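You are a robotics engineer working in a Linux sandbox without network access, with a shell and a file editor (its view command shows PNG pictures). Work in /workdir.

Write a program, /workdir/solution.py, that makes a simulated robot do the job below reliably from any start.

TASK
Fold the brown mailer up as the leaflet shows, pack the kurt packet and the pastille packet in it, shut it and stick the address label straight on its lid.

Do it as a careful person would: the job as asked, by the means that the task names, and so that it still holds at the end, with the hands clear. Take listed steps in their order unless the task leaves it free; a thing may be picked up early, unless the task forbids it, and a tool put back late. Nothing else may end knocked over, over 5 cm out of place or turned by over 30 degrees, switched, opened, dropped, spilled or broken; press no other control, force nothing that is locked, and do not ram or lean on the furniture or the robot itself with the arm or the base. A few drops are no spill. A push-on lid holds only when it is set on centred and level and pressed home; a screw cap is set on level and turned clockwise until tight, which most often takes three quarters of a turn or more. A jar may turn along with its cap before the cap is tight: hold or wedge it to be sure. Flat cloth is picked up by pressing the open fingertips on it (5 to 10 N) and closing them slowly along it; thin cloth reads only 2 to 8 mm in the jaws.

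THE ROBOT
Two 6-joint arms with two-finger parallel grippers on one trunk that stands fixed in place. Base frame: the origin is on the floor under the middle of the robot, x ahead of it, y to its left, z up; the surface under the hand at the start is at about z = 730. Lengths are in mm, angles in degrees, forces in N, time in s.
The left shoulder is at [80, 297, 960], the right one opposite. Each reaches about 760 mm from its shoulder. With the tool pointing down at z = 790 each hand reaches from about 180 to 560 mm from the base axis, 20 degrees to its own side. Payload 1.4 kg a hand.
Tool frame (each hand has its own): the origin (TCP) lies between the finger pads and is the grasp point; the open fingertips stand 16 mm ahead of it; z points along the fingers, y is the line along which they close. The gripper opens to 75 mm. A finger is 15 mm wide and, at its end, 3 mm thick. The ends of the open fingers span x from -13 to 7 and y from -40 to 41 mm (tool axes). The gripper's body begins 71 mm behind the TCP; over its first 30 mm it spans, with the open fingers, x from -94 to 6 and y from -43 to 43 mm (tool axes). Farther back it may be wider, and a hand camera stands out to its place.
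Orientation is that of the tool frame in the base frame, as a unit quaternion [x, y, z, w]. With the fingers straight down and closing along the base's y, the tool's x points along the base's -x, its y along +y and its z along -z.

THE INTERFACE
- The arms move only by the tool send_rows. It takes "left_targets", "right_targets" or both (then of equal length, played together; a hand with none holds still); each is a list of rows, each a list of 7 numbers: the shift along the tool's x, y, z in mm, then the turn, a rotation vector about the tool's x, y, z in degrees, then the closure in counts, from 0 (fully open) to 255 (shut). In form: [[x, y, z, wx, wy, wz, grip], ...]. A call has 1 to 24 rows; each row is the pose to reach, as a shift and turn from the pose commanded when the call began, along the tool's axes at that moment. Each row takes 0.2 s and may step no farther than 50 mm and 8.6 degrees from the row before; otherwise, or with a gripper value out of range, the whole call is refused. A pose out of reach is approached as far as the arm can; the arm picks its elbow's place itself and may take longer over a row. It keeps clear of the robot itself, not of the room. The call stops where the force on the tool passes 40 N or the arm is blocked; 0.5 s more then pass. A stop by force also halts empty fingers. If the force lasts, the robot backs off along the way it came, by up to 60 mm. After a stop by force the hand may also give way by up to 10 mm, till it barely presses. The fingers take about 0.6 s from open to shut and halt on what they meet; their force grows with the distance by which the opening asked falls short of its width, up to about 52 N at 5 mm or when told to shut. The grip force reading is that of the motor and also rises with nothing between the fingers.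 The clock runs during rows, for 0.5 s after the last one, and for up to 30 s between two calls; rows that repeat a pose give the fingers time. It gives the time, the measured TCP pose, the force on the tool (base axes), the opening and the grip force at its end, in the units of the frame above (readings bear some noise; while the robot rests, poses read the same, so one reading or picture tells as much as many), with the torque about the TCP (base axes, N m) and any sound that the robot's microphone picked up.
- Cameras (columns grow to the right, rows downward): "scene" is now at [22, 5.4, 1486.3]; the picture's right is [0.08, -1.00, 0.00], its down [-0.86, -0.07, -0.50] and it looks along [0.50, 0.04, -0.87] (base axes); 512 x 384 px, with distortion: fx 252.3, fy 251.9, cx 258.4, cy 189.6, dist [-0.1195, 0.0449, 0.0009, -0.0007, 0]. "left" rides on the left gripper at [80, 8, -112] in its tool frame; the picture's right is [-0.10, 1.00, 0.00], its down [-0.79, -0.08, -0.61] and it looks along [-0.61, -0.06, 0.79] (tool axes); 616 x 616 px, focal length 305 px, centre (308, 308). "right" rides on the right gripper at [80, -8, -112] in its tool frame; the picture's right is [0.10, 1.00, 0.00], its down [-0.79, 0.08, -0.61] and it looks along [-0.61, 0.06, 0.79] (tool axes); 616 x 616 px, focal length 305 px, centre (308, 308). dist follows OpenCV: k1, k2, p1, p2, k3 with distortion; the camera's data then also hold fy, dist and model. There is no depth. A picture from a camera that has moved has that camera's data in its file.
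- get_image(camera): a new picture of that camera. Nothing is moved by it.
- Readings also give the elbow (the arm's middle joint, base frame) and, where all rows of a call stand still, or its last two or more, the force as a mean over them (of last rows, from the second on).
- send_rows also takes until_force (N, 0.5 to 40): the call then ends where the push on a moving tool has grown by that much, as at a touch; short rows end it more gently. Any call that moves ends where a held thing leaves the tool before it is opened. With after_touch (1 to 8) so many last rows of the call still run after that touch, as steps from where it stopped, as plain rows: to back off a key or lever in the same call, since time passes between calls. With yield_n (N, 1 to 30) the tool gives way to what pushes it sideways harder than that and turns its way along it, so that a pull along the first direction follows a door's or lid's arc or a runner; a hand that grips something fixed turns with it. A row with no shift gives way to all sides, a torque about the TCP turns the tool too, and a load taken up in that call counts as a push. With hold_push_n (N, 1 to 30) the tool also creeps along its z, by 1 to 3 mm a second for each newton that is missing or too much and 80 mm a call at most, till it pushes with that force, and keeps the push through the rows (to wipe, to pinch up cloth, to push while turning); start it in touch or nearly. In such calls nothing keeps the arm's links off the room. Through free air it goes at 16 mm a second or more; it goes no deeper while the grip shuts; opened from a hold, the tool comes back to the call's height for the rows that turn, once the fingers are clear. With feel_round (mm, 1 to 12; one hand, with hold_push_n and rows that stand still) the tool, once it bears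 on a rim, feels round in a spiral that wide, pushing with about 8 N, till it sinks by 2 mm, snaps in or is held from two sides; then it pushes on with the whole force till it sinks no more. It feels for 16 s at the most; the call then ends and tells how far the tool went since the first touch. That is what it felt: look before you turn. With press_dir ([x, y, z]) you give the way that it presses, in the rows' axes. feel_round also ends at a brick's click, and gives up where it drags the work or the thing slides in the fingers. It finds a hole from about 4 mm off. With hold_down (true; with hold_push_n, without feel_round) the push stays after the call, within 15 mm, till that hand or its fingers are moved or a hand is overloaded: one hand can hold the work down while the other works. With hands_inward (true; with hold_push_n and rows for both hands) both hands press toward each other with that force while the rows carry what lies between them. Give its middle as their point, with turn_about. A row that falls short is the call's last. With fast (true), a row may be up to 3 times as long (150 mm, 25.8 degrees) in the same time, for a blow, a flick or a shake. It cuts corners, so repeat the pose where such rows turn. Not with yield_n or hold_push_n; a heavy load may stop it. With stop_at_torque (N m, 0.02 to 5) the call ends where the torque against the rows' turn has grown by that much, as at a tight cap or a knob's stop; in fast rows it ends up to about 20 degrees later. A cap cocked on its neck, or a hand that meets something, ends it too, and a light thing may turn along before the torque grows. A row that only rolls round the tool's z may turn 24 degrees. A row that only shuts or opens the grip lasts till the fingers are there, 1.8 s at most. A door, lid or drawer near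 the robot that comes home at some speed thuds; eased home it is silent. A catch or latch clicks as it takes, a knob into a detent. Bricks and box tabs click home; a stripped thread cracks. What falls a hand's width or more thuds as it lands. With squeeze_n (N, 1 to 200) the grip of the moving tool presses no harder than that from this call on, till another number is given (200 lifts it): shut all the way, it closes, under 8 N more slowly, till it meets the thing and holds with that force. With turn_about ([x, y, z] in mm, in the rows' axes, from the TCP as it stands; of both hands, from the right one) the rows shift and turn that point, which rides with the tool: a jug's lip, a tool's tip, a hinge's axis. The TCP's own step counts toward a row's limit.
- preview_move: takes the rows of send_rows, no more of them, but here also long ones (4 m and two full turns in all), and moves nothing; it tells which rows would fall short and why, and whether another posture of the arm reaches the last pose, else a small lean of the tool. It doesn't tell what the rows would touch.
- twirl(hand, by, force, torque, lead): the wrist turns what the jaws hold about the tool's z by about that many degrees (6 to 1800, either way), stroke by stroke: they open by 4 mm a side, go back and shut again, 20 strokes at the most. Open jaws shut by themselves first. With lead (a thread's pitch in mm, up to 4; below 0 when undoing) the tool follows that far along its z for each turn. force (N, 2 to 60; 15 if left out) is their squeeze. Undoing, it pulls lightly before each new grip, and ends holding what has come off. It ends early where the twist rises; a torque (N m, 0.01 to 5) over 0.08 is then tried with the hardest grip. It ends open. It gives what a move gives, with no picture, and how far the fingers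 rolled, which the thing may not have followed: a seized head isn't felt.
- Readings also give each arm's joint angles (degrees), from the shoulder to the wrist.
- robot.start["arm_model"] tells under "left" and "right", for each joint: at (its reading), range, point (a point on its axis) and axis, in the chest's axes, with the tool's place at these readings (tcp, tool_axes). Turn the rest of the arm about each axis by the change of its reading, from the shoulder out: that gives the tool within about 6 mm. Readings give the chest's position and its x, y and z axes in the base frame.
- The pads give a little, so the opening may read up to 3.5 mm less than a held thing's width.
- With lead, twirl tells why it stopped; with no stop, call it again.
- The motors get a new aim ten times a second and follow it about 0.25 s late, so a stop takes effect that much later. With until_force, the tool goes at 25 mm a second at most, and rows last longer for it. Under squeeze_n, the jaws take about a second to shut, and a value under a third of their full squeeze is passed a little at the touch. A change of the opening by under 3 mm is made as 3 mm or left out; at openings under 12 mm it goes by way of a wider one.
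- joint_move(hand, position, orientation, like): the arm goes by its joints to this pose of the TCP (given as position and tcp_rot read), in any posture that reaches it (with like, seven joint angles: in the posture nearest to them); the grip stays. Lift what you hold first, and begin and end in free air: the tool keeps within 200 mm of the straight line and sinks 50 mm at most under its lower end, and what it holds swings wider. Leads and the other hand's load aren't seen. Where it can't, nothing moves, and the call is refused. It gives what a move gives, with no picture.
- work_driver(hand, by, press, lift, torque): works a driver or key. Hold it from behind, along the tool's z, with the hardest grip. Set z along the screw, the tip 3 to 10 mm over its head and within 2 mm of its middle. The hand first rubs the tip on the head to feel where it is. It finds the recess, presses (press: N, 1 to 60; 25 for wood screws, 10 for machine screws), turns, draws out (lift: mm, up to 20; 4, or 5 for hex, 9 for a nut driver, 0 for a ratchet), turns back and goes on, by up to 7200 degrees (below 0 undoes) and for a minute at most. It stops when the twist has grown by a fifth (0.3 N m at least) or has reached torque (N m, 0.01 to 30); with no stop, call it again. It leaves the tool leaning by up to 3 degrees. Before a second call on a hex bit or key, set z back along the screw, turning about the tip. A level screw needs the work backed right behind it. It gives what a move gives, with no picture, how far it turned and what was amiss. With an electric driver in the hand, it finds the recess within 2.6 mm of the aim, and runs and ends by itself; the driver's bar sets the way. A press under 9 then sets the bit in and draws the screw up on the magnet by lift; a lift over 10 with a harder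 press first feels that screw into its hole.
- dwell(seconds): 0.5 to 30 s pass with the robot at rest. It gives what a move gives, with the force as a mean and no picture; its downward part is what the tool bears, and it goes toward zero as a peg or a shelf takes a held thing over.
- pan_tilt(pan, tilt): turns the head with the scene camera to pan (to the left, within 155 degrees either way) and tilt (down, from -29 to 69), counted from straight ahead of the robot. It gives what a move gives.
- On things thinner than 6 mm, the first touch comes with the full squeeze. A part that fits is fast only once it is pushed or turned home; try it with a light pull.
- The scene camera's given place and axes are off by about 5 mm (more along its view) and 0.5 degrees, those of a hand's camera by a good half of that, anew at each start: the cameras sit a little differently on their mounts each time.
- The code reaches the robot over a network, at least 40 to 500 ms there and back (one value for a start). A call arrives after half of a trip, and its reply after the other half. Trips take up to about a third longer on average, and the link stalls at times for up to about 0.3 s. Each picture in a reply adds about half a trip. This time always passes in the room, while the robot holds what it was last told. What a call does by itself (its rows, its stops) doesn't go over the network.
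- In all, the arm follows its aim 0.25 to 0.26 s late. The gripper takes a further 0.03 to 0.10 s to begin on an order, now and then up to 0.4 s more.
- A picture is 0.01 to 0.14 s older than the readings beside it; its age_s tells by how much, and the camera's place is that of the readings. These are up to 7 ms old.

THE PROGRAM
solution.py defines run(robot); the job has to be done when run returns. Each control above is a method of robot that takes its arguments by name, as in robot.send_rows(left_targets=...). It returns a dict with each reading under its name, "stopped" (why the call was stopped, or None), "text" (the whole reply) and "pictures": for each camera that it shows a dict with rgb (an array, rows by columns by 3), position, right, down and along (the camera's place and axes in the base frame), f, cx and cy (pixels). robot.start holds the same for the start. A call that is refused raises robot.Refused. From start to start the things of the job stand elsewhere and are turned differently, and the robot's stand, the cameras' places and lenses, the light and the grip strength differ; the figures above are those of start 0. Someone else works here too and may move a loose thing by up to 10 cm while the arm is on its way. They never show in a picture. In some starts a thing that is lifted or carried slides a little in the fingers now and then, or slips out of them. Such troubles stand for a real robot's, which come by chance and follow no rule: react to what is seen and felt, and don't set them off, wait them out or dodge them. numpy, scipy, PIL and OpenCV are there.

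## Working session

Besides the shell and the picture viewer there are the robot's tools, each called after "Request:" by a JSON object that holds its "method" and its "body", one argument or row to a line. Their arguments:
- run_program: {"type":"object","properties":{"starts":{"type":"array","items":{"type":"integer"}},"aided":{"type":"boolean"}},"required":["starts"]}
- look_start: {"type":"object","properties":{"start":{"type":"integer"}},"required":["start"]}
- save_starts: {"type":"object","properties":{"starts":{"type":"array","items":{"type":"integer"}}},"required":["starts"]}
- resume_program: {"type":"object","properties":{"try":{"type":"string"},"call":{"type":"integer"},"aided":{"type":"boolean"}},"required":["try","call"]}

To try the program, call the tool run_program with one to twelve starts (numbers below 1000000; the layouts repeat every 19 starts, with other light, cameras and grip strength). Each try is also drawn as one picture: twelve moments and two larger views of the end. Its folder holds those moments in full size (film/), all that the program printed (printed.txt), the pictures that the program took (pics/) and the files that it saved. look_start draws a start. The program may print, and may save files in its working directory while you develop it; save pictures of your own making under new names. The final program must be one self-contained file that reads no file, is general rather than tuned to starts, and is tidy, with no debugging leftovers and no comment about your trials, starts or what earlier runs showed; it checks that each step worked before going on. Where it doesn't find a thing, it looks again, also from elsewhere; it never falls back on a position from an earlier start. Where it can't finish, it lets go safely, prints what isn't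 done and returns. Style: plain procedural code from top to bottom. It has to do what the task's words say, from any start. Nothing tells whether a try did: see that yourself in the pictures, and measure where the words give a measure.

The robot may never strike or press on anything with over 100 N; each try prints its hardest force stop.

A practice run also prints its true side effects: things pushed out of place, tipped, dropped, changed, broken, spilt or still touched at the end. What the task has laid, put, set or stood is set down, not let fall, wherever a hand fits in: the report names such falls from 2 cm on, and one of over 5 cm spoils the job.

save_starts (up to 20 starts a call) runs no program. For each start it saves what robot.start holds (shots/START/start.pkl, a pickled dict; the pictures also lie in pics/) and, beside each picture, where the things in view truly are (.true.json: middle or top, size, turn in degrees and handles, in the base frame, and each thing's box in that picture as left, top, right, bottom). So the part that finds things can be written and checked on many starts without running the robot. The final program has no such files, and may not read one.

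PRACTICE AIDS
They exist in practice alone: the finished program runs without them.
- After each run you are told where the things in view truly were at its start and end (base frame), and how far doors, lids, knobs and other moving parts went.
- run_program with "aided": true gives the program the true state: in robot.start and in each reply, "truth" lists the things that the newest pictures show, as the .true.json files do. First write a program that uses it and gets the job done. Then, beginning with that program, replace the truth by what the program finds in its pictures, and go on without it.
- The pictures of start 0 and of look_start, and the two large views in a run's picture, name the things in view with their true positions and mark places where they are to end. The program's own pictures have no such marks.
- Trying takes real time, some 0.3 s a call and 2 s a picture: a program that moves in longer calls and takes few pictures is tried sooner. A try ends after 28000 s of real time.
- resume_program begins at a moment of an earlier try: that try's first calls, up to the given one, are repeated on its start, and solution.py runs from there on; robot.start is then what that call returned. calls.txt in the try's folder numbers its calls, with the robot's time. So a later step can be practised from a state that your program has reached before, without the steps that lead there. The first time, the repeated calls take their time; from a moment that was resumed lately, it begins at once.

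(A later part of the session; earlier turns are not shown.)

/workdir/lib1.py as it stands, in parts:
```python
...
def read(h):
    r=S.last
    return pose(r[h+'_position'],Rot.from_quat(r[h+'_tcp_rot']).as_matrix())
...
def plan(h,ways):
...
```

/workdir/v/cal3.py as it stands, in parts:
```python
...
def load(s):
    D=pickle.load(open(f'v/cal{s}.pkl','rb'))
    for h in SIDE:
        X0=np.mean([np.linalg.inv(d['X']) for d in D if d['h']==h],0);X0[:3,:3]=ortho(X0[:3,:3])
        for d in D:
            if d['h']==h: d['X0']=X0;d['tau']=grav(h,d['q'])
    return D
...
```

```bash
mkdir -p /workdir/src /workdir/ck; cd /workdir; cat > src/a_arm.py <<'EOF'
"""Folds the brown mailer, packs the two packets, shuts it and sticks the label on its lid."""
from types import SimpleNamespace

import cv2
import numpy as np
from scipy.ndimage import map_coordinates
from scipy.optimize import least_squares
from scipy.spatial.transform import Rotation as Rot

S = SimpleNamespace()  # what the program knows of the robot and the room
TABLE = 730.0
UP = np.array([0.0, 0.0, 1.0])


class GiveUp(Exception):
    """A step could not be done."""


# ---------------------------------------------------------------- geometry

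def vec(*v):
    return np.array(v, float)


def unit(v):
    return np.asarray(v, float) / np.linalg.norm(v)


def sin(a):
    return np.sin(np.radians(a))


def cos(a):
    return np.cos(np.radians(a))


def wrap(a, period=360.0):
    return (a + period / 2) % period - period / 2


def rx(a):
    c, s = cos(a), sin(a)
    return np.array([[1, 0, 0], [0, c, -s], [0, s, c]])


def ry(a):
    c, s = cos(a), sin(a)
    return np.array([[c, 0, s], [0, 1, 0], [-s, 0, c]])


def rz(a):
    c, s = cos(a), sin(a)
    return np.array([[c, -s, 0], [s, c, 0], [0, 0, 1]])


def turn(rotvec):
    return Rot.from_rotvec(np.array(rotvec, float), degrees=True).as_matrix()


def turn_of(R):
    return Rot.from_matrix(R).as_rotvec(degrees=True)


def pose(p, R):
    T = np.eye(4)
    T[:3, :3], T[:3, 3] = R, p
    return T


def inverse(T):
    return pose(-T[:3, :3].T @ T[:3, 3], T[:3, :3].T)


def apply(T, P):
    return np.asarray(P, float) @ T[:3, :3].T + T[:3, 3]


def nudge(x, pivot=(0, 0, 0)):
    """A small turn x[:3] about the pivot, then a shift x[3:]."""
    R = turn(x[:3])
    return pose(pivot - R @ pivot + x[3:6], R)


def tool(z, y):
    """The tool's axes with the fingers along z, closing as nearly along y as can be."""
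    z = unit(z)
    y = unit(y - z * (z @ y))
    return np.column_stack([np.cross(y, z), y, z])


DOWN = tool([0, 0, -1], [0, 1, 0])


# ---------------------------------------------------------------- the arms

SIDE = {'left': 1.0, 'right': -1.0}
OTHER = {'left': 'right', 'right': 'left'}
Q_LOW, Q_HIGH = vec(-148, -88, 22, -88, 2, -118), vec(173, 118, 175, 88, 178, 118)
UPPER_ARM, FOREARM, ELBOW_SET, WRIST = 264.0, 245.0, 60.0, 74.0
HAND = vec(44.2, 0, 166.4)
PLAY = vec(0.45, 1.15, 1.0, 1.1, 1.1, 1.1)  # degrees by which friction holds a joint back
STIFFNESS = vec(80, 80, 80, 10, 10, 10)  # N m per radian
TIP = vec(4.5, 0, 16)


def shoulder(h):
    return vec(60, 300 * SIDE[h], 960)


def chain(h, q):
    """The tool's pose as the robot reckons it, and a point on and the direction of each axis."""
    s = SIDE[h]
    R1 = rz(-s * q[0])
    R2 = R1 @ ry(q[1])
    R3 = R2 @ ry(q[2])
    R4 = R3 @ ry(q[3])
    R5 = R4 @ rx(-s * (q[4] - 90))
    R6 = R5 @ rz(-s * q[5])
    P = np.cumsum([shoulder(h), R1[:, 0] * 20, R2[:, 2] * UPPER_ARM, R3 @ [-ELBOW_SET, 0, FOREARM],
                   R4[:, 2] * WRIST, np.zeros(3)], axis=0)
    axes = np.array([-s * UP, R1[:, 1], R1[:, 1], R1[:, 1], -s * R4[:, 0], -s * R5[:, 2]])
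    return pose(P[5] + R6 @ HAND, R6), P, axes


def plain_joints(h, T):
    """The joint angles that give this pose by the robot's own reckoning."""
    s, R = SIDE[h], T[:3, :3]
    w = T[:3, 3] - R @ HAND - shoulder(h)
    heading = np.degrees(np.arctan2(w[1], w[0]))
    M = rz(-heading) @ R
    side = -np.degrees(np.arcsin(np.clip(M[1, 2], -1, 1)))
    pitch = np.degrees(np.arctan2(M[0, 2], M[2, 2])) % 360
    N = (ry(pitch) @ rx(side)).T @ M
    roll = np.degrees(np.arctan2(N[1, 0], N[0, 0]))
    r, z = np.hypot(w[0], w[1]) - 20 - WRIST * sin(pitch), w[2] - WRIST * cos(pitch)
    fore = np.hypot(FOREARM, ELBOW_SET)
    bend = np.arccos(np.clip((r * r + z * z - UPPER_ARM ** 2 - fore ** 2) / (2 * UPPER_ARM * fore), -1, 1))
    q2 = np.degrees(np.arctan2(r, z) - np.arctan2(fore * np.sin(bend), UPPER_ARM + fore * np.cos(bend)))
    q3 = np.degrees(bend + np.arctan2(ELBOW_SET, FOREARM))
    return vec(-s * heading, q2, q3, pitch - q2 - q3, 90 - s * side, -s * roll)


def tool_pose(h, q, err=None):
    """Where the tool truly is at these readings; err holds the joints' and the mount's errors."""
    err = S.err[h] if err is None else err
    return nudge(err[6:12], shoulder(h)) @ chain(h, q + err[:6])[0]


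def joints_for(h, p, R, point=TIP):
    """The readings at which that point of the tool truly is at p, with the axes R."""
    err = S.err[h]
    return plain_joints(h, inverse(nudge(err[6:12], shoulder(h))) @ pose(p - R @ point, R)) - err[:6]


def joint_margin(q):
    return min((q - Q_LOW).min(), (Q_HIGH - q).min())


def joints(h):
    return np.delete(np.array(S.last[h + '_joint angles'], float), 2)


def where(h, point=None):
    return apply(tool_pose(h, joints(h)), S.arm[h].point if point is None else point)


def width(h):
    return S.last[h + '_gripper_width']


def counts(opening):
    return int(np.clip(round(255 * (1 - opening / 75)), 0, 255))


def take_readings_as_aim(h):
    arm = S.arm[h]
    arm.aim, arm.lead, arm.force = joints(h), np.zeros(6), np.zeros(3)
    arm.sent = chain(h, arm.aim)[0]


def way(p, R, force=(0, 0, 0), opening=None, point=None, step=30.0, swing=6.0, hold=0):
    """A place for a point of the tool, the force to bear there, and mm and degrees a row."""
    return SimpleNamespace(p=np.array(p, float), R=R, force=np.array(force, float), opening=opening,
                           point=point, step=step, swing=swing, hold=hold)


def plan_rows(h, ways):
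    """Aims that lead the soft joints by their friction and by the give under the force."""
    arm, rows = SimpleNamespace(**vars(S.arm[h])), []
    for w in ways:
        arm.point = arm.point if w.point is None else np.array(w.point, float)
        arm.opening = arm.opening if w.opening is None else w.opening
        T = tool_pose(h, arm.aim)
        p0, R0, force0 = apply(T, arm.point), T[:3, :3], arm.force
        swing = turn_of(R0.T @ w.R)
        n = max(1, int(np.ceil(max(np.linalg.norm(w.p - p0) / w.step, np.linalg.norm(swing) / w.swing) - 1e-3)))
        for t in np.minimum(np.arange(1, n + w.hold + 1) / n, 1):
            q = joints_for(h, p0 + (w.p - p0) * t, R0 @ turn(swing * t), arm.point)
            if joint_margin(q) < 0:
                say('beyond reach', h, w.p, q)
            arm.lead = np.clip(arm.lead + 6 * (q - arm.aim), -PLAY, PLAY)
            arm.aim, arm.force = q, force0 + (w.force - force0) * t
            T, P, axes = chain(h, q + S.err[h][:6])
            torque = np.cross(axes, apply(T, arm.point) - P) @ arm.force / 1000
            arm.sent = chain(h, np.clip(q + arm.lead + np.degrees(torque / STIFFNESS), Q_LOW, Q_HIGH))[0]
            rows.append(SimpleNamespace(**vars(arm)))
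    return rows


def go(ways, **options):
    """Moves the hands named in ways together; False if the robot stopped on the way."""
    plans = {h: plan_rows(h, w if isinstance(w, list) else [w]) for h, w in ways.items()}
    longest = 3 if options.get('fast') else 1
    rows = [{h: S.arm[h] for h in plans}]
    for i in range(max(map(len, plans.values()))):
        before, after = rows[-1], {h: plan[min(i, len(plan) - 1)] for h, plan in plans.items()}
        steps = {h: inverse(before[h].sent) @ after[h].sent for h in plans}
        parts = max(max(np.linalg.norm(D[:3, 3]) / 49, np.linalg.norm(turn_of(D[:3, :3])) / 8.4) for D in steps.values())
        parts = max(1, int(np.ceil(parts / longest)))
        for t in np.arange(1, parts + 1) / parts:
            rows.append({h: SimpleNamespace(**vars(after[h])) for h in plans})
            for h, D in steps.items():
                rows[-1][h].sent = before[h].sent @ pose(D[:3, 3] * t, turn(turn_of(D[:3, :3]) * t))
    for i in range(1, len(rows), 24):
        part, targets = rows[i:i + 24], {}
        for h in plans:
            steps = [inverse(S.arm[h].sent) @ row[h].sent for row in part]
            targets[h + '_targets'] = [D[:3, 3].tolist() + turn_of(D[:3, :3]).tolist() + [counts(row[h].opening)]
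                                       for D, row in zip(steps, part)]
        heard(S.robot.send_rows(**targets, **options))
        S.arm.update(part[-1])
        if S.last['stopped']:
            for h in plans:
                take_readings_as_aim(h)
                S.unsure.add(h)
            return False
    return True


def heard(reply):
    S.last = reply
    note(reply)


def begin(robot):
    S.robot, S.last, S.unsure = robot, robot.start, set()
    S.err = {h: np.zeros(18) for h in SIDE}
    S.arm = {h: SimpleNamespace(point=TIP, opening=75.0) for h in SIDE}
    for h in SIDE:
        take_readings_as_aim(h)

EOF
cat > src/dev.py <<'EOF'

# ---- development helpers
import os,re,pickle,time
np.set_printoptions(precision=1,suppress=True,linewidth=220)
def say(*a):
    open('log.txt','a').write(' '.join(str(x) for x in a)+'\n')
def note(r):
    extra=[l for l in r['text'].split('\n') if l.strip() and not l.startswith(('time_s','left_','right_','chest','head','stops so','left joints allow','right joints allow'))]
    if extra: say('  TEXT',r['time_s'],[e[:230] for e in extra])
    if 'truth' in r: S.truth=r['truth']
def start_no():
    m=re.search(r'start(\d+)',os.getcwd());return int(m.group(1)) if m else None
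def truth(): return {t['name'].replace('brown mailer ',''):t for t in getattr(S,'truth',None) or S.robot.start.get('truth',[])}
def snap(c):
    r=S.robot.get_image(camera=c)
    if 'truth' in r: S.truth=r['truth']
    return r['pictures'][c]
def M(*p): return apply(S.M,p)
def Md(*d): return S.M[:3,:3]@np.array(d,float)
def true_frame():
    m=truth()['brown mailer'];S.M=pose([m['centre'][0],m['centre'][1],730],rz(m['yaw']))
SHORT={'front wall':'F','back wall':'B','lid':'lid','tuck flap':'tuck'}
for _s in('left','right'):
    for _a,_b in(('front ear','fe'),('back ear','be'),('outer wall','o'),('wall top','t'),('inner wall','i'),('lid wing','w')): SHORT[_s+' '+_a]=_b+_s[0].upper()
def angles(): return {SHORT.get(k,k):round(v['now']) for k,v in truth().items() if abs(v.get('now',0))>1}
def rep(h,tag=''):
    m=truth().get('brown mailer',{})
    say(tag,h[0],'t',S.last['time_s'],'at',apply(inverse(S.M),where(h)),'dq',joints(h)-S.arm[h].aim,'w',width(h),m.get('centre'),m.get('yaw'),m.get('tilt'),str(angles()).replace("'",''))
def checkpoint(name):
    d={k:v for k,v in vars(S).items() if k not in('robot',)}
    pickle.dump(d,open(f'/workdir/ck/{start_no()}_{S.last["time_s"]:.1f}.pkl','wb'));say('CHECKPOINT',name,S.last['time_s'])
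def restore(robot):
    import glob
    t=robot.start['time_s']
    if t<0.5: return False
    fs=glob.glob(f'/workdir/ck/{start_no()}_*.pkl');f=min(fs,key=lambda f:(round(abs(float(f.rsplit('_',1)[1][:-4])-t),1),-os.path.getmtime(f)))
    vars(S).update(pickle.load(open(f,'rb')));S.robot=robot;say('RESTORED',f,t);return True
EOF
cat > v/mkcal.py <<'EOF'
import os;os.chdir('/workdir')
exec(open('src/a_arm.py').read());exec(open('src/dev.py').read())
import glob
def prj(c,D): return np.stack([c['cx']-.5+c['f']*D[...,0]/D[...,2],c['cy']-.5+c['f']*D[...,1]/D[...,2]],-1)
def apex(ims,c,X,sg):
    u,v=np.rint(prj(c,apply(X,(4,38.7*sg,16)))).astype(int)
    g=np.max([im[v-24:v+24,u-24:u+24].astype(np.float32).mean(2) for im in ims],0)
    g=cv2.resize(cv2.GaussianBlur(g,(0,0),.6),None,fx=4,fy=4,interpolation=cv2.INTER_CUBIC)
    lo,hi=np.percentile(g[-40:],10),np.percentile(g[:60],30)
    n,lab,st,_=cv2.connectedComponentsWithStats((g<(lo+hi)/2).astype(np.uint8))
    k=1+st[1:,4].argmax();y,x=np.nonzero(lab==k);top=y<=y.min()+4
    return np.array([u-24+(x[top].mean()+.5)/4-.5,v-24+y.min()/4-.5]),hi/lo
for s in (16,35,54):
    D=pickle.load(open(f'v/cal{s}.pkl','rb'));raw=pickle.load(open(f'runs/014_start{s}/calib.pkl','rb'))[1:]
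    out={}
    for h in SIDE:
        Dh=[d for d in D if d['h']==h];X0=np.mean([np.linalg.inv(d['X']) for d in Dh],0);U,_,V=np.linalg.svd(X0[:3,:3]);X0[:3,:3]=U@V
        ims=[r[2]['rgb'] for r in raw if r[0]==h];c=Dh[0]['c'];ap=np.array([apex(ims,c,inverse(X0),sg)[0] for sg in(1,-1)])
        def res(x):
            C=X0@nudge(x[12:]);o=[]
            for d in Dh:
                T=inverse(tool_pose(h,d['q'],x)@C)@d['Mt'];o.append(((prj(c,apply(T,d['P'][::8]))-d['tgt'][::8])*d['n'][::8]).sum(1))
            a=(prj(c,apply(inverse(C),[(5.8,39.7,16),(5.8,-39.7,16)]))-ap).ravel()
            return np.r_[np.concatenate(o),a*4,x/np.r_[[3]*6,[2]*3,[10]*3,[.3]*3,[2.7]*3]*2]
        r=least_squares(res,np.zeros(18),loss='soft_l1');out[h]=r.x;print(s,h,r.x,np.median(abs(r.fun)).round(2),r.fun[-22:-18]/4)
        out[h+'X']=X0
    pickle.dump(out,open(f'ck/cal{s}.pkl','wb'))
EOF
python3 v/mkcal.py
```

```text
16 left [-0.3  1.6  0.2  3.4 -0.2 -3.4  0.5 -1.8  0.1 14.8 -4.8 -3.7 -0.4 -0.1 -0.1 -1.  -3.8  1.9] 0.93 [-1.1 -0.5  0.6 -0.9]
16 right [ 0.4  1.  -0.8 -1.2  0.4  0.4  0.1 -0.6  0.2 -5.1 -4.1 -0.4 -0.1 -0.   0.  -0.8 -1.2 -4.7] 0.79 [-0.8 -0.6  0.7 -0.5]
35 left [-0.4  1.9  0.   3.3 -0.3 -3.5  0.4 -1.7  0.2 13.2 -5.8 -2.5 -0.4 -0.1 -0.  -1.8  2.7 -5.5] 0.81 [-0.6 -0.8  0.4 -0.7]
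35 right [ 0.2  0.5 -0.3 -1.4  0.3  0.2 -0.1 -0.2  0.1 -4.5 -2.   1.8 -0.  -0.2 -0.   0.1 -2.4 -1.9] 0.68 [-0.3 -0.3  0.7 -0.3]
54 left [-0.3  2.4  0.2  2.8 -0.3 -3.3  0.4 -2.   0.1 13.2 -3.9 -1.2 -0.3  0.  -0.1 -0.1  0.6  0.2] 0.67 [-1.  -0.1  1.   0. ]
54 right [ 0.2  1.2 -0.3 -1.8  0.2  0.1  0.  -0.6  0.1 -5.6 -2.3  3.  -0.1 -0.2  0.   3.7 -2.3 -1.9] 0.55 [-0.  -0.1  0.4 -0.1]
```

```bash
cd /workdir; cat > exp.py <<'EOF'
def clamp_lift(h,edge,inward,side,squeeze,push,lift,tag):
    inward=Md(*inward);side=Md(*side);z=-UP*cos(15)-side*sin(15)
    sg=1 if np.cross(inward,z)@side>0 else -1
    R0=tool(z,inward*sg);axis=np.cross(UP,inward)
    pt=vec(4.5,sg*38.5,16);p=M(*edge)+inward*70+UP*3
    R=turn(-axis*3)@R0
    go({h:[way(p+UP*40,R,opening=75,point=pt,step=45,swing=8),way(p+UP*8,R,hold=2)]});rep(h,tag+' above')
    go({h:[way(p-UP*2,R,step=4,hold=1),way(p-UP*2,R,force=-UP*push/2,hold=1),way(p-UP*2,R,force=-UP*push,hold=1)]});rep(h,'pressed')
    say('outer tip',apply(inverse(S.M),where(h,pt*[1,-1,1])))
    go({h:way(p-UP*2,R,force=-UP*push,opening=58,hold=5)},squeeze_n=squeeze);rep(h,'squeezed')
    pt=vec(4.5,sg*(width(h)/2+1),16)
    for a in np.linspace(0,lift,5)[1:]:
        go({h:way(p-UP*2,turn(axis*a)@R,force=-UP*push,point=pt,swing=2.5,hold=1)});rep(h,'lift %d'%a)
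    go({h:way(p-UP*2,turn(axis*a)@R,force=-UP*push,opening=75,hold=3)})
    go({h:[way(p,turn(axis*a)@R,hold=1),way(p+UP*50+inward*20,turn(axis*a)@R)]});rep(h,'released')
def run(robot):
    begin(robot);true_frame();n=start_no();cal=pickle.load(open(f'/workdir/ck/cal{n}.pkl','rb'));S.err={h:cal[h] for h in SIDE}
    park={h:way([300,330*s,960],DOWN) for h,s in SIDE.items()}
    go(park);snap('scene');say(list(truth()))
    sq,push={16:(8,16),35:(12,20),54:(16,24)}[n]
    clamp_lift('left',(-40,-126.3,0),(0,1,0),(-1,0,0),sq,push,38,'front')
    go(park)
    clamp_lift('right',(229.3,0,0),(-1,0,0),(0,-1,0),sq,push,44,'right')
    go(park);snap('scene');rep('left','end');checkpoint('lifted')
EOF
cat src/a_arm.py src/dev.py exp.py > solution.py
```

```text
(no output)
```

Request:
{"method": "run_program", "body": {
  "starts": [16,35,54],
  "aided": true
}}

```text
start 16: the program ran to its end; ended at 48 s after 23 calls; force stops 1, the hardest at 40 N; side effects: none; picture: runs/015_start16/film.png
truly, at the start (base frame, mm): brown mailer middle [424.0, 29.0, 731.0], turned -109.0 degrees; kurt packet middle [562.0, 293.0, 740.0], turned 125.0 degrees; brown mailer inside top [427.0, 28.0, 733.0], turned -109.0 degrees; pastille packet middle [414.0, 303.0, 739.0], turned -20.0 degrees; address label middle [301.0, -404.0, 805.0], turned -74.0 degrees; brown mailer right front ear middle [294.0, -56.0, 731.0], turned to -0.0 degrees (shut 90.0, open 0.0); brown mailer right wall top middle [369.0, -126.0, 731.0], turned to 0.0 degrees (shut 90.0, open 0.0); brown mailer right outer wall middle [381.0, -93.0, 731.0], turned to 0.0 degrees (shut 90.0, open 0.0); brown mailer right inner wall middle [358.0, -159.0, 731.0], turned to 0.0 degrees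 (shut 90.0, open 0.0); brown mailer front wall middle [334.0, 61.0, 731.0], turned to 0.0 degrees (shut 90.0, open 0.0); brown mailer right back ear middle [472.0, -119.0, 731.0], turned to 0.0 degrees (shut 90.0, open 0.0); brown mailer back wall middle [514.0, -3.0, 731.0], turned to -0.0 degrees (shut 90.0, open 0.0); brown mailer left front ear middle [376.0, 177.0, 731.0], turned to -0.0 degrees (shut 90.0, open 0.0); label feeder middle [333.0, -395.0, 767.0], turned -74.0 degrees; brown mailer left outer wall middle [467.0, 152.0, 731.0], turned to 0.0 degrees (shut 90.0, open 0.0); brown mailer right lid wing middle [567.0, -138.0, 731.0], turned to 0.0 degrees (shut 90.0, open 0.0)
truly, at the end (base frame, mm): brown mailer middle [442.0, 23.0, 732.0], turned -110.0 degrees; kurt packet middle [562.0, 293.0, 740.0], turned 125.0 degrees; brown mailer inside top [446.0, 22.0, 733.0], turned -110.0 degrees; pastille packet middle [414.0, 303.0, 739.0], turned -20.0 degrees; address label middle [301.0, -404.0, 805.0], turned -74.0 degrees; label feeder middle [333.0, -395.0, 767.0], turned -74.0 degrees; brown mailer left front ear middle [395.0, 172.0, 732.0], turned to 0.1 degrees (shut 90.0, open 0.0); brown mailer right inner wall middle [374.0, -164.0, 732.0], turned to 0.8 degrees (shut 90.0, open 0.0); brown mailer left inner wall middle [510.0, 210.0, 732.0], turned to -0.0 degrees (shut 90.0, open 0.0); brown mailer left wall top middle [498.0, 178.0, 732.0], turned to -0.0 degrees (shut 90.0, open 0.0); brown mailer left outer wall middle [486.0, 145.0, 732.0], turned to 0.0 degrees (shut 90.0, open 0.0); brown mailer right wall top middle [386.0, -132.0, 732.0], turned to -0.6 degrees (shut 90.0, open 0.0); brown mailer front wall middle [352.0,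 56.0, 732.0], turned to 0.6 degrees (shut 90.0, open 0.0); brown mailer right outer wall middle [397.0, -99.0, 732.0], turned to 0.0 degrees (shut 90.0, open 0.0); brown mailer right front ear middle [311.0, -61.0, 732.0], turned to 0.5 degrees (shut 90.0, open 0.0); brown mailer right back ear middle [488.0, -125.0, 732.0], turned to 0.3 degrees (shut 90.0, open 0.0)
truly, parts that move: brown mailer right front ear turns from 90 (shut) to 0 (open) degrees: -0 at the start, -0 to 0.5 on the way, 0.5 at the end; brown mailer right wall top turns from 90 (shut) to 0 (open) degrees: 0 at the start, -0.6 to 0 on the way, -0.6 at the end; brown mailer right outer wall turns from 90 (shut) to 0 (open) degrees: 0 at the start, -0.2 to 0.7 on the way, 0 at the end; brown mailer right inner wall turns from 90 (shut) to 0 (open) degrees: 0 at the start, -0.3 to 0.8 on the way, 0.8 at the end; brown mailer front wall turns from 90 (shut) to 0 (open) degrees: 0 at the start, 0 to 0.6 on the way, 0.6 at the end; brown mailer right back ear turns from 90 (shut) to 0 (open) degrees: 0 at the start, 0 to 0.3 on the way, 0.3 at the end; brown mailer back wall turns from 90 (shut) to 0 (open) degrees: -0 at the start, -0.1 to -0 on the way, -0 at the end; brown mailer left front ear turns from 90 (shut) to 0 (open) degrees: -0 at the start, -0 to 0.1 on the way, 0.1 at the end

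start 35: the program ran to its end; ended at 51 s after 23 calls; force stops 1, the hardest at 46 N; side effects: none; picture: runs/015_start35/film.png
truly, at the start (base frame, mm): brown mailer middle [424.0, 29.0, 731.0], turned -109.0 degrees; kurt packet middle [562.0, 293.0, 740.0], turned 125.0 degrees; brown mailer inside top [427.0, 28.0, 733.0], turned -109.0 degrees; pastille packet middle [414.0, 303.0, 739.0], turned -20.0 degrees; address label middle [301.0, -404.0, 805.0], turned -74.0 degrees; brown mailer left front ear middle [376.0, 177.0, 731.0], turned to -0.0 degrees (shut 90.0, open 0.0); brown mailer right front ear middle [294.0, -56.0, 731.0], turned to -0.0 degrees (shut 90.0, open 0.0); brown mailer right wall top middle [369.0, -126.0, 731.0], turned to 0.0 degrees (shut 90.0, open 0.0); brown mailer right outer wall middle [381.0, -93.0, 731.0], turned to 0.0 degrees (shut 90.0, open 0.0); brown mailer right inner wall middle [358.0, -159.0, 731.0], turned to 0.0 degrees (shut 90.0, open 0.0); brown mailer left outer wall middle [467.0, 152.0, 731.0], turned to 0.0 degrees (shut 90.0, open 0.0); brown mailer left wall top middle [478.0, 185.0, 731.0], turned to 0.0 degrees (shut 90.0, open 0.0); brown mailer front wall middle [334.0, 61.0, 731.0], turned to 0.0 degrees (shut 90.0, open 0.0); brown mailer left inner wall middle [490.0, 217.0, 731.0], turned to 0.0 degrees (shut 90.0, open 0.0); brown mailer right back ear middle [472.0, -119.0, 731.0], turned to 0.0 degrees (shut 90.0, open 0.0); brown mailer left back ear middle [554.0, 115.0, 731.0], turned to 0.0 degrees (shut 90.0, open 0.0)
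truly, at the end (base frame, mm): brown mailer middle [434.0, 23.0, 732.0], turned -109.0 degrees; kurt packet middle [562.0, 293.0, 740.0], turned 125.0 degrees; brown mailer inside top [438.0, 22.0, 733.0], turned -109.0 degrees; pastille packet middle [414.0, 303.0, 739.0], turned -20.0 degrees; address label middle [301.0, -404.0, 805.0], turned -74.0 degrees; label feeder middle [333.0, -395.0, 767.0], turned -74.0 degrees; brown mailer left front ear middle [386.0, 171.0, 734.0], turned to 0.7 degrees (shut 90.0, open 0.0); brown mailer right inner wall middle [368.0, -165.0, 732.0], turned to -0.9 degrees (shut 90.0, open 0.0); brown mailer left inner wall middle [500.0, 211.0, 732.0], turned to -0.0 degrees (shut 90.0, open 0.0); brown mailer left wall top middle [488.0, 179.0, 732.0], turned to -0.1 degrees (shut 90.0, open 0.0); brown mailer left outer wall middle [477.0, 146.0, 732.0], turned to 0.1 degrees (shut 90.0, open 0.0); brown mailer right wall top middle [379.0, -132.0, 732.0], turned to 1.3 degrees (shut 90.0, open 0.0); brown mailer front wall middle [344.0, 55.0, 733.0], turned to 3.3 degrees (shut 90.0, open 0.0); brown mailer right outer wall middle [391.0, -100.0, 732.0], turned to -0.1 degrees (shut 90.0, open 0.0); brown mailer right front ear middle [304.0, -62.0, 734.0], turned to 0.5 degrees (shut 90.0, open 0.0); brown mailer right back ear middle [482.0, -125.0, 732.0], turned to 0.3 degrees (shut 90.0, open 0.0)
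truly, parts that move: brown mailer left front ear turns from 90 (shut) to 0 (open) degrees: -0 at the start, -0 to 0.7 on the way, 0.7 at the end; brown mailer right front ear turns from 90 (shut) to 0 (open) degrees: -0 at the start, -0 to 0.5 on the way, 0.5 at the end; brown mailer right wall top turns from 90 (shut) to 0 (open) degrees: 0 at the start, 0 to 11.3 on the way, 1.3 at the end; brown mailer right outer wall turns from 90 (shut) to 0 (open) degrees: 0 at the start, -0.2 to 0.7 on the way, -0.1 at the end; brown mailer right inner wall turns from 90 (shut) to 0 (open) degrees: 0 at the start, -0.9 to 12.6 on the way, -0.9 at the end; brown mailer left outer wall turns from 90 (shut) to 0 (open) degrees: 0 at the start, 0 to 0.7 on the way, 0.1 at the end; brown mailer left wall top turns from 90 (shut) to 0 (open) degrees: 0 at the start, -0.1 to 0 on the way, -0.1 at the end; brown mailer front wall turns from 90 (shut) to 0 (open) degrees: 0 at the start, 0 to 19.7 on the way, 3.3 at the end

start 54: the program ran to its end; ended at 57 s after 23 calls; force stops 1, the hardest at 49 N; side effects: none; picture: runs/015_start54/film.png
truly, at the start (base frame, mm): brown mailer middle [424.0, 29.0, 731.0], turned -109.0 degrees; kurt packet middle [562.0, 293.0, 740.0], turned 125.0 degrees; brown mailer inside top [427.0, 28.0, 733.0], turned -109.0 degrees; pastille packet middle [414.0, 303.0, 739.0], turned -20.0 degrees; address label middle [301.0, -404.0, 805.0], turned -74.0 degrees; brown mailer left front ear middle [376.0, 177.0, 731.0], turned to -0.0 degrees (shut 90.0, open 0.0); brown mailer left outer wall middle [467.0, 152.0, 731.0], turned to 0.0 degrees (shut 90.0, open 0.0); brown mailer right front ear middle [294.0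, -56.0, 731.0], turned to -0.0 degrees (shut 90.0, open 0.0); brown mailer left wall top middle [478.0, 185.0, 731.0], turned to 0.0 degrees (shut 90.0, open 0.0); brown mailer front wall middle [334.0, 61.0, 731.0], turned to 0.0 degrees (shut 90.0, open 0.0); brown mailer left inner wall middle [490.0, 217.0, 731.0], turned to 0.0 degrees (shut 90.0, open 0.0); brown mailer right wall top middle [369.0, -126.0, 731.0], turned to 0.0 degrees (shut 90.0, open 0.0); brown mailer right outer wall middle [381.0, -93.0, 731.0], turned to 0.0 degrees (shut 90.0, open 0.0); brown mailer right inner wall middle [358.0, -159.0, 731.0], turned to 0.0 degrees (shut 90.0, open 0.0); brown mailer left back ear middle [554.0, 115.0, 731.0], turned to 0.0 degrees (shut 90.0, open 0.0); brown mailer right back ear middle [472.0, -119.0, 731.0], turned to 0.0 degrees (shut 90.0, open 0.0)
truly, at the end (base frame, mm): brown mailer middle [441.0, 25.0, 732.0], turned -105.0 degrees; kurt packet middle [562.0, 293.0, 740.0], turned 125.0 degrees; brown mailer inside top [445.0, 24.0, 733.0], turned -105.0 degrees; pastille packet middle [414.0, 303.0, 739.0], turned -20.0 degrees; address label middle [301.0, -404.0, 805.0], turned -74.0 degrees; label feeder middle [333.0, -395.0, 767.0], turned -74.0 degrees; brown mailer left front ear middle [383.0, 170.0, 736.0], turned to 0.0 degrees (shut 90.0, open 0.0); brown mailer right inner wall middle [388.0, -165.0, 741.0], turned to 17.0 degrees (shut 90.0, open 0.0); brown mailer left inner wall middle [494.0, 217.0, 732.0], turned to -0.1 degrees (shut 90.0, open 0.0); brown mailer left wall top middle [485.0, 184.0, 732.0], turned to -0.1 degrees (shut 90.0, open 0.0); brown mailer left outer wall middle [476.0, 151.0, 732.0], turned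 to 0.1 degrees (shut 90.0, open 0.0); brown mailer front wall middle [350.0, 51.0, 737.0], turned to 9.5 degrees (shut 90.0, open 0.0); brown mailer right wall top middle [397.0, -133.0, 732.0], turned to 1.0 degrees (shut 90.0, open 0.0); brown mailer right outer wall middle [406.0, -100.0, 732.0], turned to -0.1 degrees (shut 90.0, open 0.0); brown mailer right front ear middle [318.0, -69.0, 737.0], turned to 0.1 degrees (shut 90.0, open 0.0); brown mailer right back ear middle [499.0, -119.0, 732.0], turned to 0.6 degrees (shut 90.0, open 0.0)
truly, parts that move: brown mailer left front ear turns from 90 (shut) to 0 (open) degrees: -0 at the start, -0 to -0 on the way, 0 at the end; brown mailer left outer wall turns from 90 (shut) to 0 (open) degrees: 0 at the start, 0 to 0.1 on the way, 0.1 at the end; brown mailer right front ear turns from 90 (shut) to 0 (open) degrees: -0 at the start, -0 to 0.1 on the way, 0.1 at the end; brown mailer left wall top turns from 90 (shut) to 0 (open) degrees: 0 at the start, -0.1 to 0 on the way, -0.1 at the end; brown mailer front wall turns from 90 (shut) to 0 (open) degrees: 0 at the start, 0 to 30.2 on the way, 9.5 at the end; brown mailer left inner wall turns from 90 (shut) to 0 (open) degrees: 0 at the start, -0.1 to 0 on the way, -0.1 at the end; brown mailer right wall top turns from 90 (shut) to 0 (open) degrees: 0 at the start, 0 to 7.7 on the way, 1 at the end; brown mailer right outer wall turns from 90 (shut) to 0 (open) degrees: 0 at the start, -0.3 to 0.4 on the way, -0.1 at the end
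```

```bash
cd /workdir; for d in $(ls -d runs/* | tail -3); do echo $d; cat $d/log.txt; done
```

```text
runs/015_start16
['brown mailer', 'kurt packet', 'inside', 'pastille packet', 'address label', 'label feeder', 'left front ear', 'right inner wall', 'right wall top', 'left inner wall', 'left wall top', 'left outer wall', 'right outer wall', 'right back ear', 'right front ear', 'front wall']
front above l t 7.1 at [-41.  -58.2   9. ] dq [-0.1  0.1  0.4 -0.4 -0.2  0.2] w 74.9 [424.0, 29.0, 731.0] -109.0 0 {}
pressed l t 9.4 at [-40.2 -64.4  -2.6] dq [ 0.1  0.1  0.6  0.4 -0.5  0.4] w 74.5 [424.0, 29.0, 731.0] -109.0 0 {}
outer tip [ -40.  -141.3   -4.8]
squeezed l t 12.2 at [-39.4 -65.5  -2.6] dq [ 0.2  0.1  0.5  0.7 -0.7  0.7] w 59.3 [420.0, 31.0, 732.0] -109.0 0 {}
lift 9 l t 13.9 at [-43.  -69.8  -2.2] dq [0.3 0.5 0.1 2.3 0.3 0.3] w 58.5 [420.0, 31.0, 732.0] -109.0 0 {}
lift 19 l t 15.5 at [-43.2 -69.3  -1.8] dq [ 0.   0.8 -0.1  2.4  0.  -0. ] w 58.1 [420.0, 31.0, 732.0] -109.0 0 {}
lift 28 l t 17.2 at [-43.3 -67.1  -1.8] dq [-0.   0.5  0.6  1.2  0.1  0.1] w 58.1 [420.0, 31.0, 732.0] -109.0 0 {}
lift 38 l t 18.8 at [-43.3 -66.7  -1.6] dq [0.1 0.4 1.1 0.7 0.5 0.2] w 58.1 [420.0, 31.0, 732.0] -109.0 0 {}
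  TEXT 19.7 ['stopped in row 1 (left hand): the force on the tool passed its limit at 40 N (the readings are from after the stop); the commanded pose is now the measured one']
beyond reach left [402.7  78.6 783. ] [ 31.6  65.7  53.9  88.4  67.3 -76.6]
beyond reach left [402.7  78.6 783. ] [ 31.3  67.3  45.   95.8  67.5 -76.9]
released l t 21.2 at [-31.4  16.7  33.1] dq [ -0.   -1.1   1.8 -13.6   0.7  -1. ] w 74.9 [440.0, 21.0, 732.0] -110.0 0 {}
beyond reach left [300. 330. 960.] [ 30.2  61.   54.6  90.5  67.4 -71.8]
right above r t 28.6 at [156.4  -6.6  10.3] dq [ 0.8 -0.1  0.5  0.2 -0.4  1.8] w 74.9 [440.0, 21.0, 732.0] -110.0 0 {}
pressed r t 30.9 at [161.4  -8.8   1. ] dq [ 1.7 -0.7  0.6  1.6  1.9  1.7] w 74.5 [440.0, 21.0, 732.0] -110.0 0 {}
outer tip [238.4  -9.3  -0.5]
squeezed r t 33.7 at [168.6  -9.   -1.2] dq [ 1.6 -0.6  0.7  2.5  3.2  1.6] w 57.4 [440.0, 21.0, 732.0] -110.0 0 {}
lift 11 r t 35.5 at [174.   -9.4  -0.2] dq [0.3 0.2 0.  3.6 1.4 0.7] w 58.5 [440.0, 21.0, 732.0] -110.0 0 {}
lift 22 r t 37.4 at [172.3  -9.4   0.4] dq [ 0.4  0.6 -0.2  3.4  0.9  0.7] w 58.1 [440.0, 21.0, 732.0] -110.0 0 {}
lift 33 r t 39.2 at [171.3 -14.6   0.3] dq [ 0.6  0.7  0.3  3.1 -0.4  0.4] w 58.1 [440.0, 21.0, 732.0] -110.0 0 {}
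lift 44 r t 41.1 at [171.2 -14.5   0.2] dq [ 0.2  1.4 -0.4  3.7 -1.5  0.5] w 58.1 [440.0, 21.0, 732.0] -110.0 0 {}
beyond reach right [ 378.6 -102.7  783. ] [ 39.3  63.4  55.9  91.3 122.6  61.6]
released r t 44.4 at [124.3   2.2  34.2] dq [ 0.3  1.3 -0.  -4.4 -1.2  0.6] w 74.9 [442.0, 23.0, 732.0] -110.0 0 {}
end l t 47.3 at [-248.1 -214.6  225.9] dq [-0.6 -0.2  1.  -1.5  0.1 -0.5] w 74.9 [442.0, 23.0, 732.0] -110.0 0 {}
CHECKPOINT lifted 47.3
runs/015_start35
['brown mailer', 'kurt packet', 'inside', 'pastille packet', 'address label', 'label feeder', 'left front ear', 'right inner wall', 'right wall top', 'left inner wall', 'left wall top', 'left outer wall', 'right outer wall', 'right back ear', 'right front ear', 'front wall']
front above l t 6.9 at [-39.8 -59.1   7.6] dq [ 0.1  0.4  0.2 -0.2 -0.2  0.5] w 75.0 [424.0, 29.0, 731.0] -109.0 0 {}
pressed l t 9.1 at [-39.  -66.4  -4.1] dq [ 0.3  0.3  0.6  0.6 -0.6  0.5] w 74.5 [424.0, 29.0, 731.0] -109.0 0 {}
outer tip [ -38.8 -143.4   -5.7]
squeezed l t 11.8 at [-39.1 -68.8  -4.7] dq [ 0.3  0.3  0.7  0.9 -0.8  0.7] w 59.6 [420.0, 31.0, 732.0] -109.0 0 {}
lift 9 l t 13.5 at [-41.9 -70.4  -2.7] dq [ 0.2  0.7 -0.2  2.6 -0.3  0.6] w 59.3 [420.0, 31.0, 732.0] -109.0 0 {F: 11}
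lift 19 l t 15.1 at [-42.3 -69.5  -2.2] dq [ 0.2  0.7  0.2  1.9 -0.   0.5] w 59.3 [420.0, 31.0, 731.0] -109.0 0 {F: 20}
lift 28 l t 16.8 at [-42.2 -68.   -3.1] dq [0.2 1.  0.2 1.6 0.2 0.1] w 57.7 [420.0, 31.0, 732.0] -109.0 0 {F: 2}
lift 38 l t 18.4 at [-42.4 -66.7  -3.7] dq [0.2 0.8 0.8 0.6 0.4 0.5] w 56.8 [420.0, 31.0, 732.0] -109.0 0 {F: 3}
  TEXT 19.4 ['stopped in row 1 (left hand): the force on the tool passed its limit at 46 N (the readings are from after the stop); the commanded pose is now the measured one']
beyond reach left [402.7  78.6 783. ] [ 31.6  65.7  53.6  88.6  67.6 -76.6]
beyond reach left [402.7  78.6 783. ] [ 31.3  67.3  44.7  96.1  67.8 -76.9]
released l t 20.8 at [-29.2  15.   32.3] dq [  0.3  -1.2   2.3 -13.8   0.6  -1.3] w 75.0 [434.0, 24.0, 732.0] -109.0 0 {F: 3}
beyond reach left [300. 330. 960.] [ 30.2  61.   54.5  90.7  67.6 -71.8]
right above r t 28.3 at [157.8  -9.4   3.4] dq [ 0.8  1.5 -0.2  0.6 -0.7  1.6] w 75.0 [434.0, 24.0, 732.0] -109.0 0 {F: 3}
pressed r t 30.6 at [164.7 -13.3  -4. ] dq [ 1.3  0.5 -0.   2.8  0.9  1.8] w 74.8 [434.0, 24.0, 732.0] -109.0 0 {F: 3}
outer tip [241.7 -14.3  -4.7]
squeezed r t 37.2 at [165.5 -13.2  -4.2] dq [ 1.3  0.5 -0.   2.9  1.1  1.8] w 73.4 [434.0, 24.0, 732.0] -109.0 0 {F: 3}
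lift 11 r t 39.6 at [161.4 -11.   -0.3] dq [ 0.3  1.  -1.4  3.7 -1.4  1.3] w 70.8 [434.0, 24.0, 732.0] -109.0 0 {iR: 6, tR: 6, F: 3}
lift 22 r t 41.5 at [160.6 -10.9   0. ] dq [ 0.2  1.3 -1.8  3.8 -1.9  1.5] w 70.4 [434.0, 24.0, 732.0] -109.0 0 {iR: 13, tR: 11, F: 3}
lift 33 r t 43.3 at [155.1 -11.   -3. ] dq [ 0.5  1.8 -2.1  2.3 -2.6  0.1] w 57.7 [434.0, 23.0, 732.0] -109.0 0 {tR: 1, F: 3}
lift 44 r t 45.2 at [155.  -11.4  -4.4] dq [ 0.5  1.7 -1.9  1.6 -2.7 -0.1] w 57.5 [434.0, 23.0, 732.0] -109.0 0 {tR: 1, F: 3}
beyond reach right [ 378.6 -102.7  783. ] [ 39.   61.   59.5  89.6 123.1  61.3]
released r t 48.5 at [124.8   3.5  38.2] dq [-0.1  1.3 -0.7 -3.6 -1.5  0. ] w 75.0 [434.0, 23.0, 732.0] -109.0 0 {tR: 1, F: 3}
end l t 51.2 at [-249.6 -214.8  224.3] dq [-1.   0.2  1.  -1.5 -0.  -1.2] w 75.0 [434.0, 23.0, 732.0] -109.0 0 {tR: 1, F: 3}
CHECKPOINT lifted 51.2
runs/015_start54
['brown mailer', 'kurt packet', 'inside', 'pastille packet', 'address label', 'label feeder', 'left front ear', 'right inner wall', 'right wall top', 'left inner wall', 'left wall top', 'left outer wall', 'right outer wall', 'right back ear', 'front wall', 'right front ear']
front above l t 7.6 at [-40.  -60.3   9.2] dq [ 0.1 -0.2  0.8 -0.5 -0.2  0.4] w 75.0 [424.0, 29.0, 731.0] -109.0 0 {}
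pressed l t 10.4 at [-39.1 -68.9  -6.1] dq [ 0.4  0.7  0.4  1.1 -0.8  0.5] w 74.6 [424.0, 29.0, 731.0] -109.0 0 {}
outer tip [ -39.  -145.9   -6.8]
squeezed l t 13.6 at [-39.4 -69.7  -6.5] dq [ 0.4  0.7  0.5  1.1 -0.8  0.6] w 61.3 [420.0, 31.0, 732.0] -109.0 0 {}
lift 9 l t 15.4 at [-41.7 -69.6  -3.7] dq [ 0.4  0.9 -0.2  2.3  0.1  0.7] w 60.8 [420.0, 31.0, 732.0] -109.0 0 {F: 11}
lift 19 l t 17.2 at [-42.1 -68.9  -3.9] dq [0.4 0.7 0.5 1.2 0.2 0.6] w 60.2 [420.0, 31.0, 731.0] -109.0 0 {F: 20}
  TEXT 19.6 ['stopped in row 5 (left hand): the held thing left the tool; the commanded pose is now the measured one']
lift 28 l t 19.6 at [-42.7 -70.1   1.2] dq [0. 0. 0. 0. 0. 0.] w 58.9 [420.0, 31.0, 731.0] -109.0 0 {F: 30}
lift 38 l t 21.2 at [-42.1 -64.6  -6.3] dq [0.2 1.2 0.4 0.  0.3 1.7] w 55.4 [421.0, 30.0, 732.0] -109.0 0 {F: 10}
  TEXT 22.2 ['stopped in row 1 (left hand): the force on the tool passed its limit at 49 N (the readings are from after the stop); the commanded pose is now the measured one']
beyond reach left [402.7  78.6 783. ] [ 31.7  65.7  53.3  89.   67.4 -76.7]
beyond reach left [402.7  78.6 783. ] [ 31.4  67.3  44.4  96.5  67.6 -77. ]
released l t 23.9 at [-33.8  17.6  30.6] dq [ -0.3  -0.9   2.1 -14.3   0.7  -0.2] w 75.0 [441.0, 25.0, 732.0] -106.0 0 {F: 10}
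beyond reach left [300. 330. 960.] [ 30.3  61.   54.2  91.   67.5 -71.9]
right above r t 31.7 at [158.5 -10.2  10.4] dq [ 1.  -0.6  1.3  0.  -0.3  1.8] w 75.0 [441.0, 25.0, 732.0] -106.0 0 {F: 10}
pressed r t 34.5 at [167.  -14.5  -4.5] dq [ 1.7 -0.2  1.4  1.4  1.9  1.8] w 74.6 [441.0, 25.0, 732.0] -106.0 0 {F: 10}
outer tip [244.  -15.2  -4.9]
squeezed r t 41.3 at [168.2 -14.5  -4.7] dq [ 1.6 -0.2  1.4  1.6  2.   1.8] w 70.6 [441.0, 25.0, 732.0] -105.0 0 {tR: 1, F: 10}
lift 11 r t 43.3 at [163.5 -12.1  -0.6] dq [ 0.5  0.2  0.   2.4 -0.9  1.2] w 70.1 [441.0, 25.0, 732.0] -105.0 0 {iR: 6, tR: 6, F: 10}
lift 22 r t 45.8 at [163.3 -11.4  -0.6] dq [ 0.6  0.4  0.   2.3 -0.8  1.8] w 66.6 [441.0, 25.0, 732.0] -105.0 0 {iR: 16, tR: 8, F: 10}
lift 33 r t 47.8 at [162.4 -12.   -1.4] dq [ 0.4  0.4  0.4  1.7 -1.7  2.1] w 65.8 [441.0, 25.0, 732.0] -105.0 0 {iR: 28, tR: 7, F: 10}
lift 44 r t 50.3 at [162.4 -12.4  -2.7] dq [ 0.4  0.6  0.5  1.4 -2.1  2. ] w 64.2 [440.0, 25.0, 732.0] -105.0 0 {iR: 43, tR: 4, F: 10}
beyond reach right [ 378.6 -102.7  783. ] [ 39.1  61.4  58.6  90.1 123.1  61.3]
released r t 53.9 at [123.7   0.7  44.7] dq [ 0.4 -0.5  1.  -4.  -1.4  0.8] w 75.0 [441.0, 25.0, 732.0] -105.0 0 {iR: 17, F: 10}
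end l t 56.7 at [-244.1 -221.2  230. ] dq [ 0.4 -0.   0.4  0.7  1.5  1.4] w 75.0 [441.0, 25.0, 732.0] -105.0 0 {iR: 17, F: 10}
CHECKPOINT lifted 56.7
```

```bash
cd /workdir; tail -5 runs/015_start54/calls.txt | cut -c1-200
python3 - <<'EOF'
s=open('src/a_arm.py').read()
s=s.replace("STIFFNESS = vec(80, 80, 80, 10, 10, 10)  # N m per radian\n","STIFFNESS = vec(80, 80, 80, 10, 10, 10)  # N m per radian\nFLEX = 0.14  # the gears give by this much more, unseen by the readings\n")
s=s.replace('''def where(h, point=None):
    return apply(tool_pose(h, joints(h)), S.arm[h].point if point is None else point)
''','''def give(h, arm):
    """Degrees by which each motor has to lead so that the tool bears the wanted force."""
    T, P, axes = chain(h, arm.aim + S.err[h][:6])
    return np.degrees(np.cross(axes, apply(T, arm.point) - P) @ arm.force / 1000 / STIFFNESS)


def true_joints(h):
    return joints(h) - FLEX * give(h, S.arm[h])


def where(h, point=None):
    return apply(tool_pose(h, true_joints(h)), S.arm[h].point if point is None else point)
''')
s=s.replace('''            T, P, axes = chain(h, q + S.err[h][:6])
            torque = np.cross(axes, apply(T, arm.point) - P) @ arm.force / 1000
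            arm.sent = chain(h, np.clip(q + arm.lead + np.degrees(torque / STIFFNESS), Q_LOW, Q_HIGH))[0]
''','''            arm.sent = chain(h, np.clip(q + arm.lead + (1 + FLEX) * give(h, arm), Q_LOW, Q_HIGH))[0]
''')
open('src/a_arm.py','w').write(s)
s=open('src/dev.py').read()
s=s.replace("'dq',joints(h)-S.arm[h].aim","'dq',true_joints(h)-S.arm[h].aim,'F',S.M[:3,:3].T@S.last[h+'_ft_force']")
open('src/dev.py','w').write(s)
EOF
cat > exp.py <<'EOF'
def lean(toward,angle,cam):
    "tool whose top leans toward that side, camera toward cam"
    z=-UP*cos(angle)-unit(toward)*sin(angle);return tool(z,np.cross(z,cam))
def pin(h,p,R,push):
    go({h:[way(p+UP*60,R,opening=0,point=TIP,step=45,swing=8),way(p+UP*8,R,hold=2),way(p-UP*1,R,step=4,hold=1),way(p,R,force=-UP*push/2,hold=1),way(p,R,force=-UP*push,hold=1)]});rep(h,'pinned')
def run(robot):
    begin(robot);restore(robot);snap('scene');true_frame();say(list(truth()))
    pin('right',M(30,25,3),lean(Md(1,.3,0),25,Md(1,.3,0)),18)
    h='left';R=lean(Md(-.75,-.66,0),42,Md(.66,-.75,0));R=lean(Md(-.6,-.8,0),42,Md(-.8,.6,0))
    def at(a,r): return M(-40,-64-r*cos(a)-3*sin(a),1.5+r*sin(a)-3*cos(a))
    go({h:[way(M(-40,-140,60),R,opening=0,point=TIP,step=45,swing=8),way(M(-40,-138,8),R,hold=1),way(M(-40,-135,0),R,step=4,hold=1),way(M(-40,-117,0),R,step=5,hold=1)]});rep(h,'under')
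    a=10
    for goal in(60,90,120,145,170):
        for k in range(14):
            now=truth()['front wall']['now']
            if now>goal-2: break
            b=min(a+25,a+goal-now+3);a0=a;a=b
            extra=max(0,a-now-25)
            go({h:[way(at(min(t,now+25,172),50),R,force=Md(0,sin(now),cos(now))*extra*.2,step=8,hold=int(t==b)) for t in np.linspace(a0,b,3)[1:]]});rep(h,'cmd %d extra %d'%(a,extra));rep('right','    pin')
        c=truth()['front wall']['now'];back=max(15,c*.4-15)
        go({h:[way(at(t,50),R,step=12) for t in np.linspace(c,back,5)]+[way(at(back,50),R,hold=2)]});rep(h,'RELEASED from %d'%c)
        if goal==90: snap('scene');snap('left')
        a=truth()['front wall']['now']
        go({h:way(at(a,50),R,step=12)})
    snap('scene');checkpoint('swept')
EOF
cat src/a_arm.py src/dev.py exp.py > solution.py
```

```text
19 50.3 s send_rows
20 52.1 s send_rows
21 53.9 s send_rows
22 56.7 s send_rows
23 57.0 s get_image
```

Request:
{"method": "resume_program", "body": {
  "try": "015_start54",
  "call": 23,
  "aided": true
}}

```text
start 54: the program ran to its end; ended at 204 s after 88 calls; force stops 1, the hardest at 49 N; side effects: kp box is still touched; picture: runs/016_start54/film.png
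truly, at the start (base frame, mm): brown mailer middle [424.0, 29.0, 731.0], turned -109.0 degrees; kurt packet middle [562.0, 293.0, 740.0], turned 125.0 degrees; brown mailer inside top [427.0, 28.0, 733.0], turned -109.0 degrees; pastille packet middle [414.0, 303.0, 739.0], turned -20.0 degrees; address label middle [301.0, -404.0, 805.0], turned -74.0 degrees; brown mailer left front ear middle [376.0, 177.0, 731.0], turned to -0.0 degrees (shut 90.0, open 0.0); brown mailer left outer wall middle [467.0, 152.0, 731.0], turned to 0.0 degrees (shut 90.0, open 0.0); brown mailer right front ear middle [294.0, -56.0, 731.0], turned to -0.0 degrees (shut 90.0, open 0.0); brown mailer left wall top middle [478.0, 185.0, 731.0], turned to 0.0 degrees (shut 90.0, open 0.0); brown mailer front wall middle [334.0, 61.0, 731.0], turned to 0.0 degrees (shut 90.0, open 0.0); brown mailer left inner wall middle [490.0, 217.0, 731.0], turned to 0.0 degrees (shut 90.0, open 0.0); brown mailer right wall top middle [369.0, -126.0, 731.0], turned to 0.0 degrees (shut 90.0, open 0.0); brown mailer right outer wall middle [381.0, -93.0, 731.0], turned to 0.0 degrees (shut 90.0, open 0.0); brown mailer right inner wall middle [358.0, -159.0, 731.0], turned to 0.0 degrees (shut 90.0, open 0.0); brown mailer left back ear middle [554.0, 115.0, 731.0], turned to 0.0 degrees (shut 90.0, open 0.0); brown mailer right back ear middle [472.0, -119.0, 731.0], turned to 0.0 degrees (shut 90.0, open 0.0)
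truly, at the end (base frame, mm): brown mailer middle [441.0, 26.0, 731.0], turned -105.0 degrees; kurt packet middle [562.0, 293.0, 740.0], turned 125.0 degrees; brown mailer inside top [445.0, 25.0, 733.0], turned -105.0 degrees; pastille packet middle [414.0, 303.0, 739.0], turned -20.0 degrees; address label middle [301.0, -404.0, 805.0], turned -74.0 degrees; brown mailer back wall middle [533.0, 0.0, 731.0], turned to 0.0 degrees (shut 90.0, open 0.0); brown mailer right outer wall middle [406.0, -100.0, 732.0], turned to 0.2 degrees (shut 90.0, open 0.0); brown mailer left front ear middle [383.0, 170.0, 737.0], turned to 0.0 degrees (shut 90.0, open 0.0); brown mailer right back ear middle [499.0, -119.0, 732.0], turned to 0.5 degrees (shut 90.0, open 0.0); brown mailer front wall middle [349.0, 51.0, 737.0], turned to 9.6 degrees (shut 90.0, open 0.0); brown mailer right wall top middle [397.0, -133.0, 732.0], turned to 0.8 degrees (shut 90.0, open 0.0); brown mailer right front ear middle [317.0, -68.0, 737.0], turned to 0.0 degrees (shut 90.0, open 0.0); brown mailer left outer wall middle [475.0, 151.0, 732.0], turned to 0.1 degrees (shut 90.0, open 0.0); brown mailer right inner wall middle [388.0, -165.0, 741.0], turned to 16.9 degrees (shut 90.0, open 0.0); brown mailer lid middle [623.0, -25.0, 732.0], turned to -0.0 degrees (shut 90.0, open 0.0); brown mailer left back ear middle [565.0, 120.0, 732.0], turned to 0.1 degrees (shut 90.0, open 0.0)
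truly, parts that move: brown mailer left front ear turns from 90 (shut) to 0 (open) degrees: -0 at the start, -0 to -0 on the way, 0 at the end; brown mailer left outer wall turns from 90 (shut) to 0 (open) degrees: 0 at the start, 0 to 0.1 on the way, 0.1 at the end; brown mailer right front ear turns from 90 (shut) to 0 (open) degrees: -0 at the start, -0 to 0.1 on the way, 0 at the end; brown mailer left wall top turns from 90 (shut) to 0 (open) degrees: 0 at the start, -0.1 to 0 on the way, -0.1 at the end; brown mailer front wall turns from 90 (shut) to 0 (open) degrees: 0 at the start, 0 to 30.2 on the way, 9.6 at the end; brown mailer left inner wall turns from 90 (shut) to 0 (open) degrees: 0 at the start, -0.1 to 0 on the way, -0.1 at the end; brown mailer right wall top turns from 90 (shut) to 0 (open) degrees: 0 at the start, 0 to 7.7 on the way, 0.8 at the end; brown mailer right outer wall turns from 90 (shut) to 0 (open) degrees: 0 at the start, -0.3 to 0.4 on the way, 0.2 at the end
```

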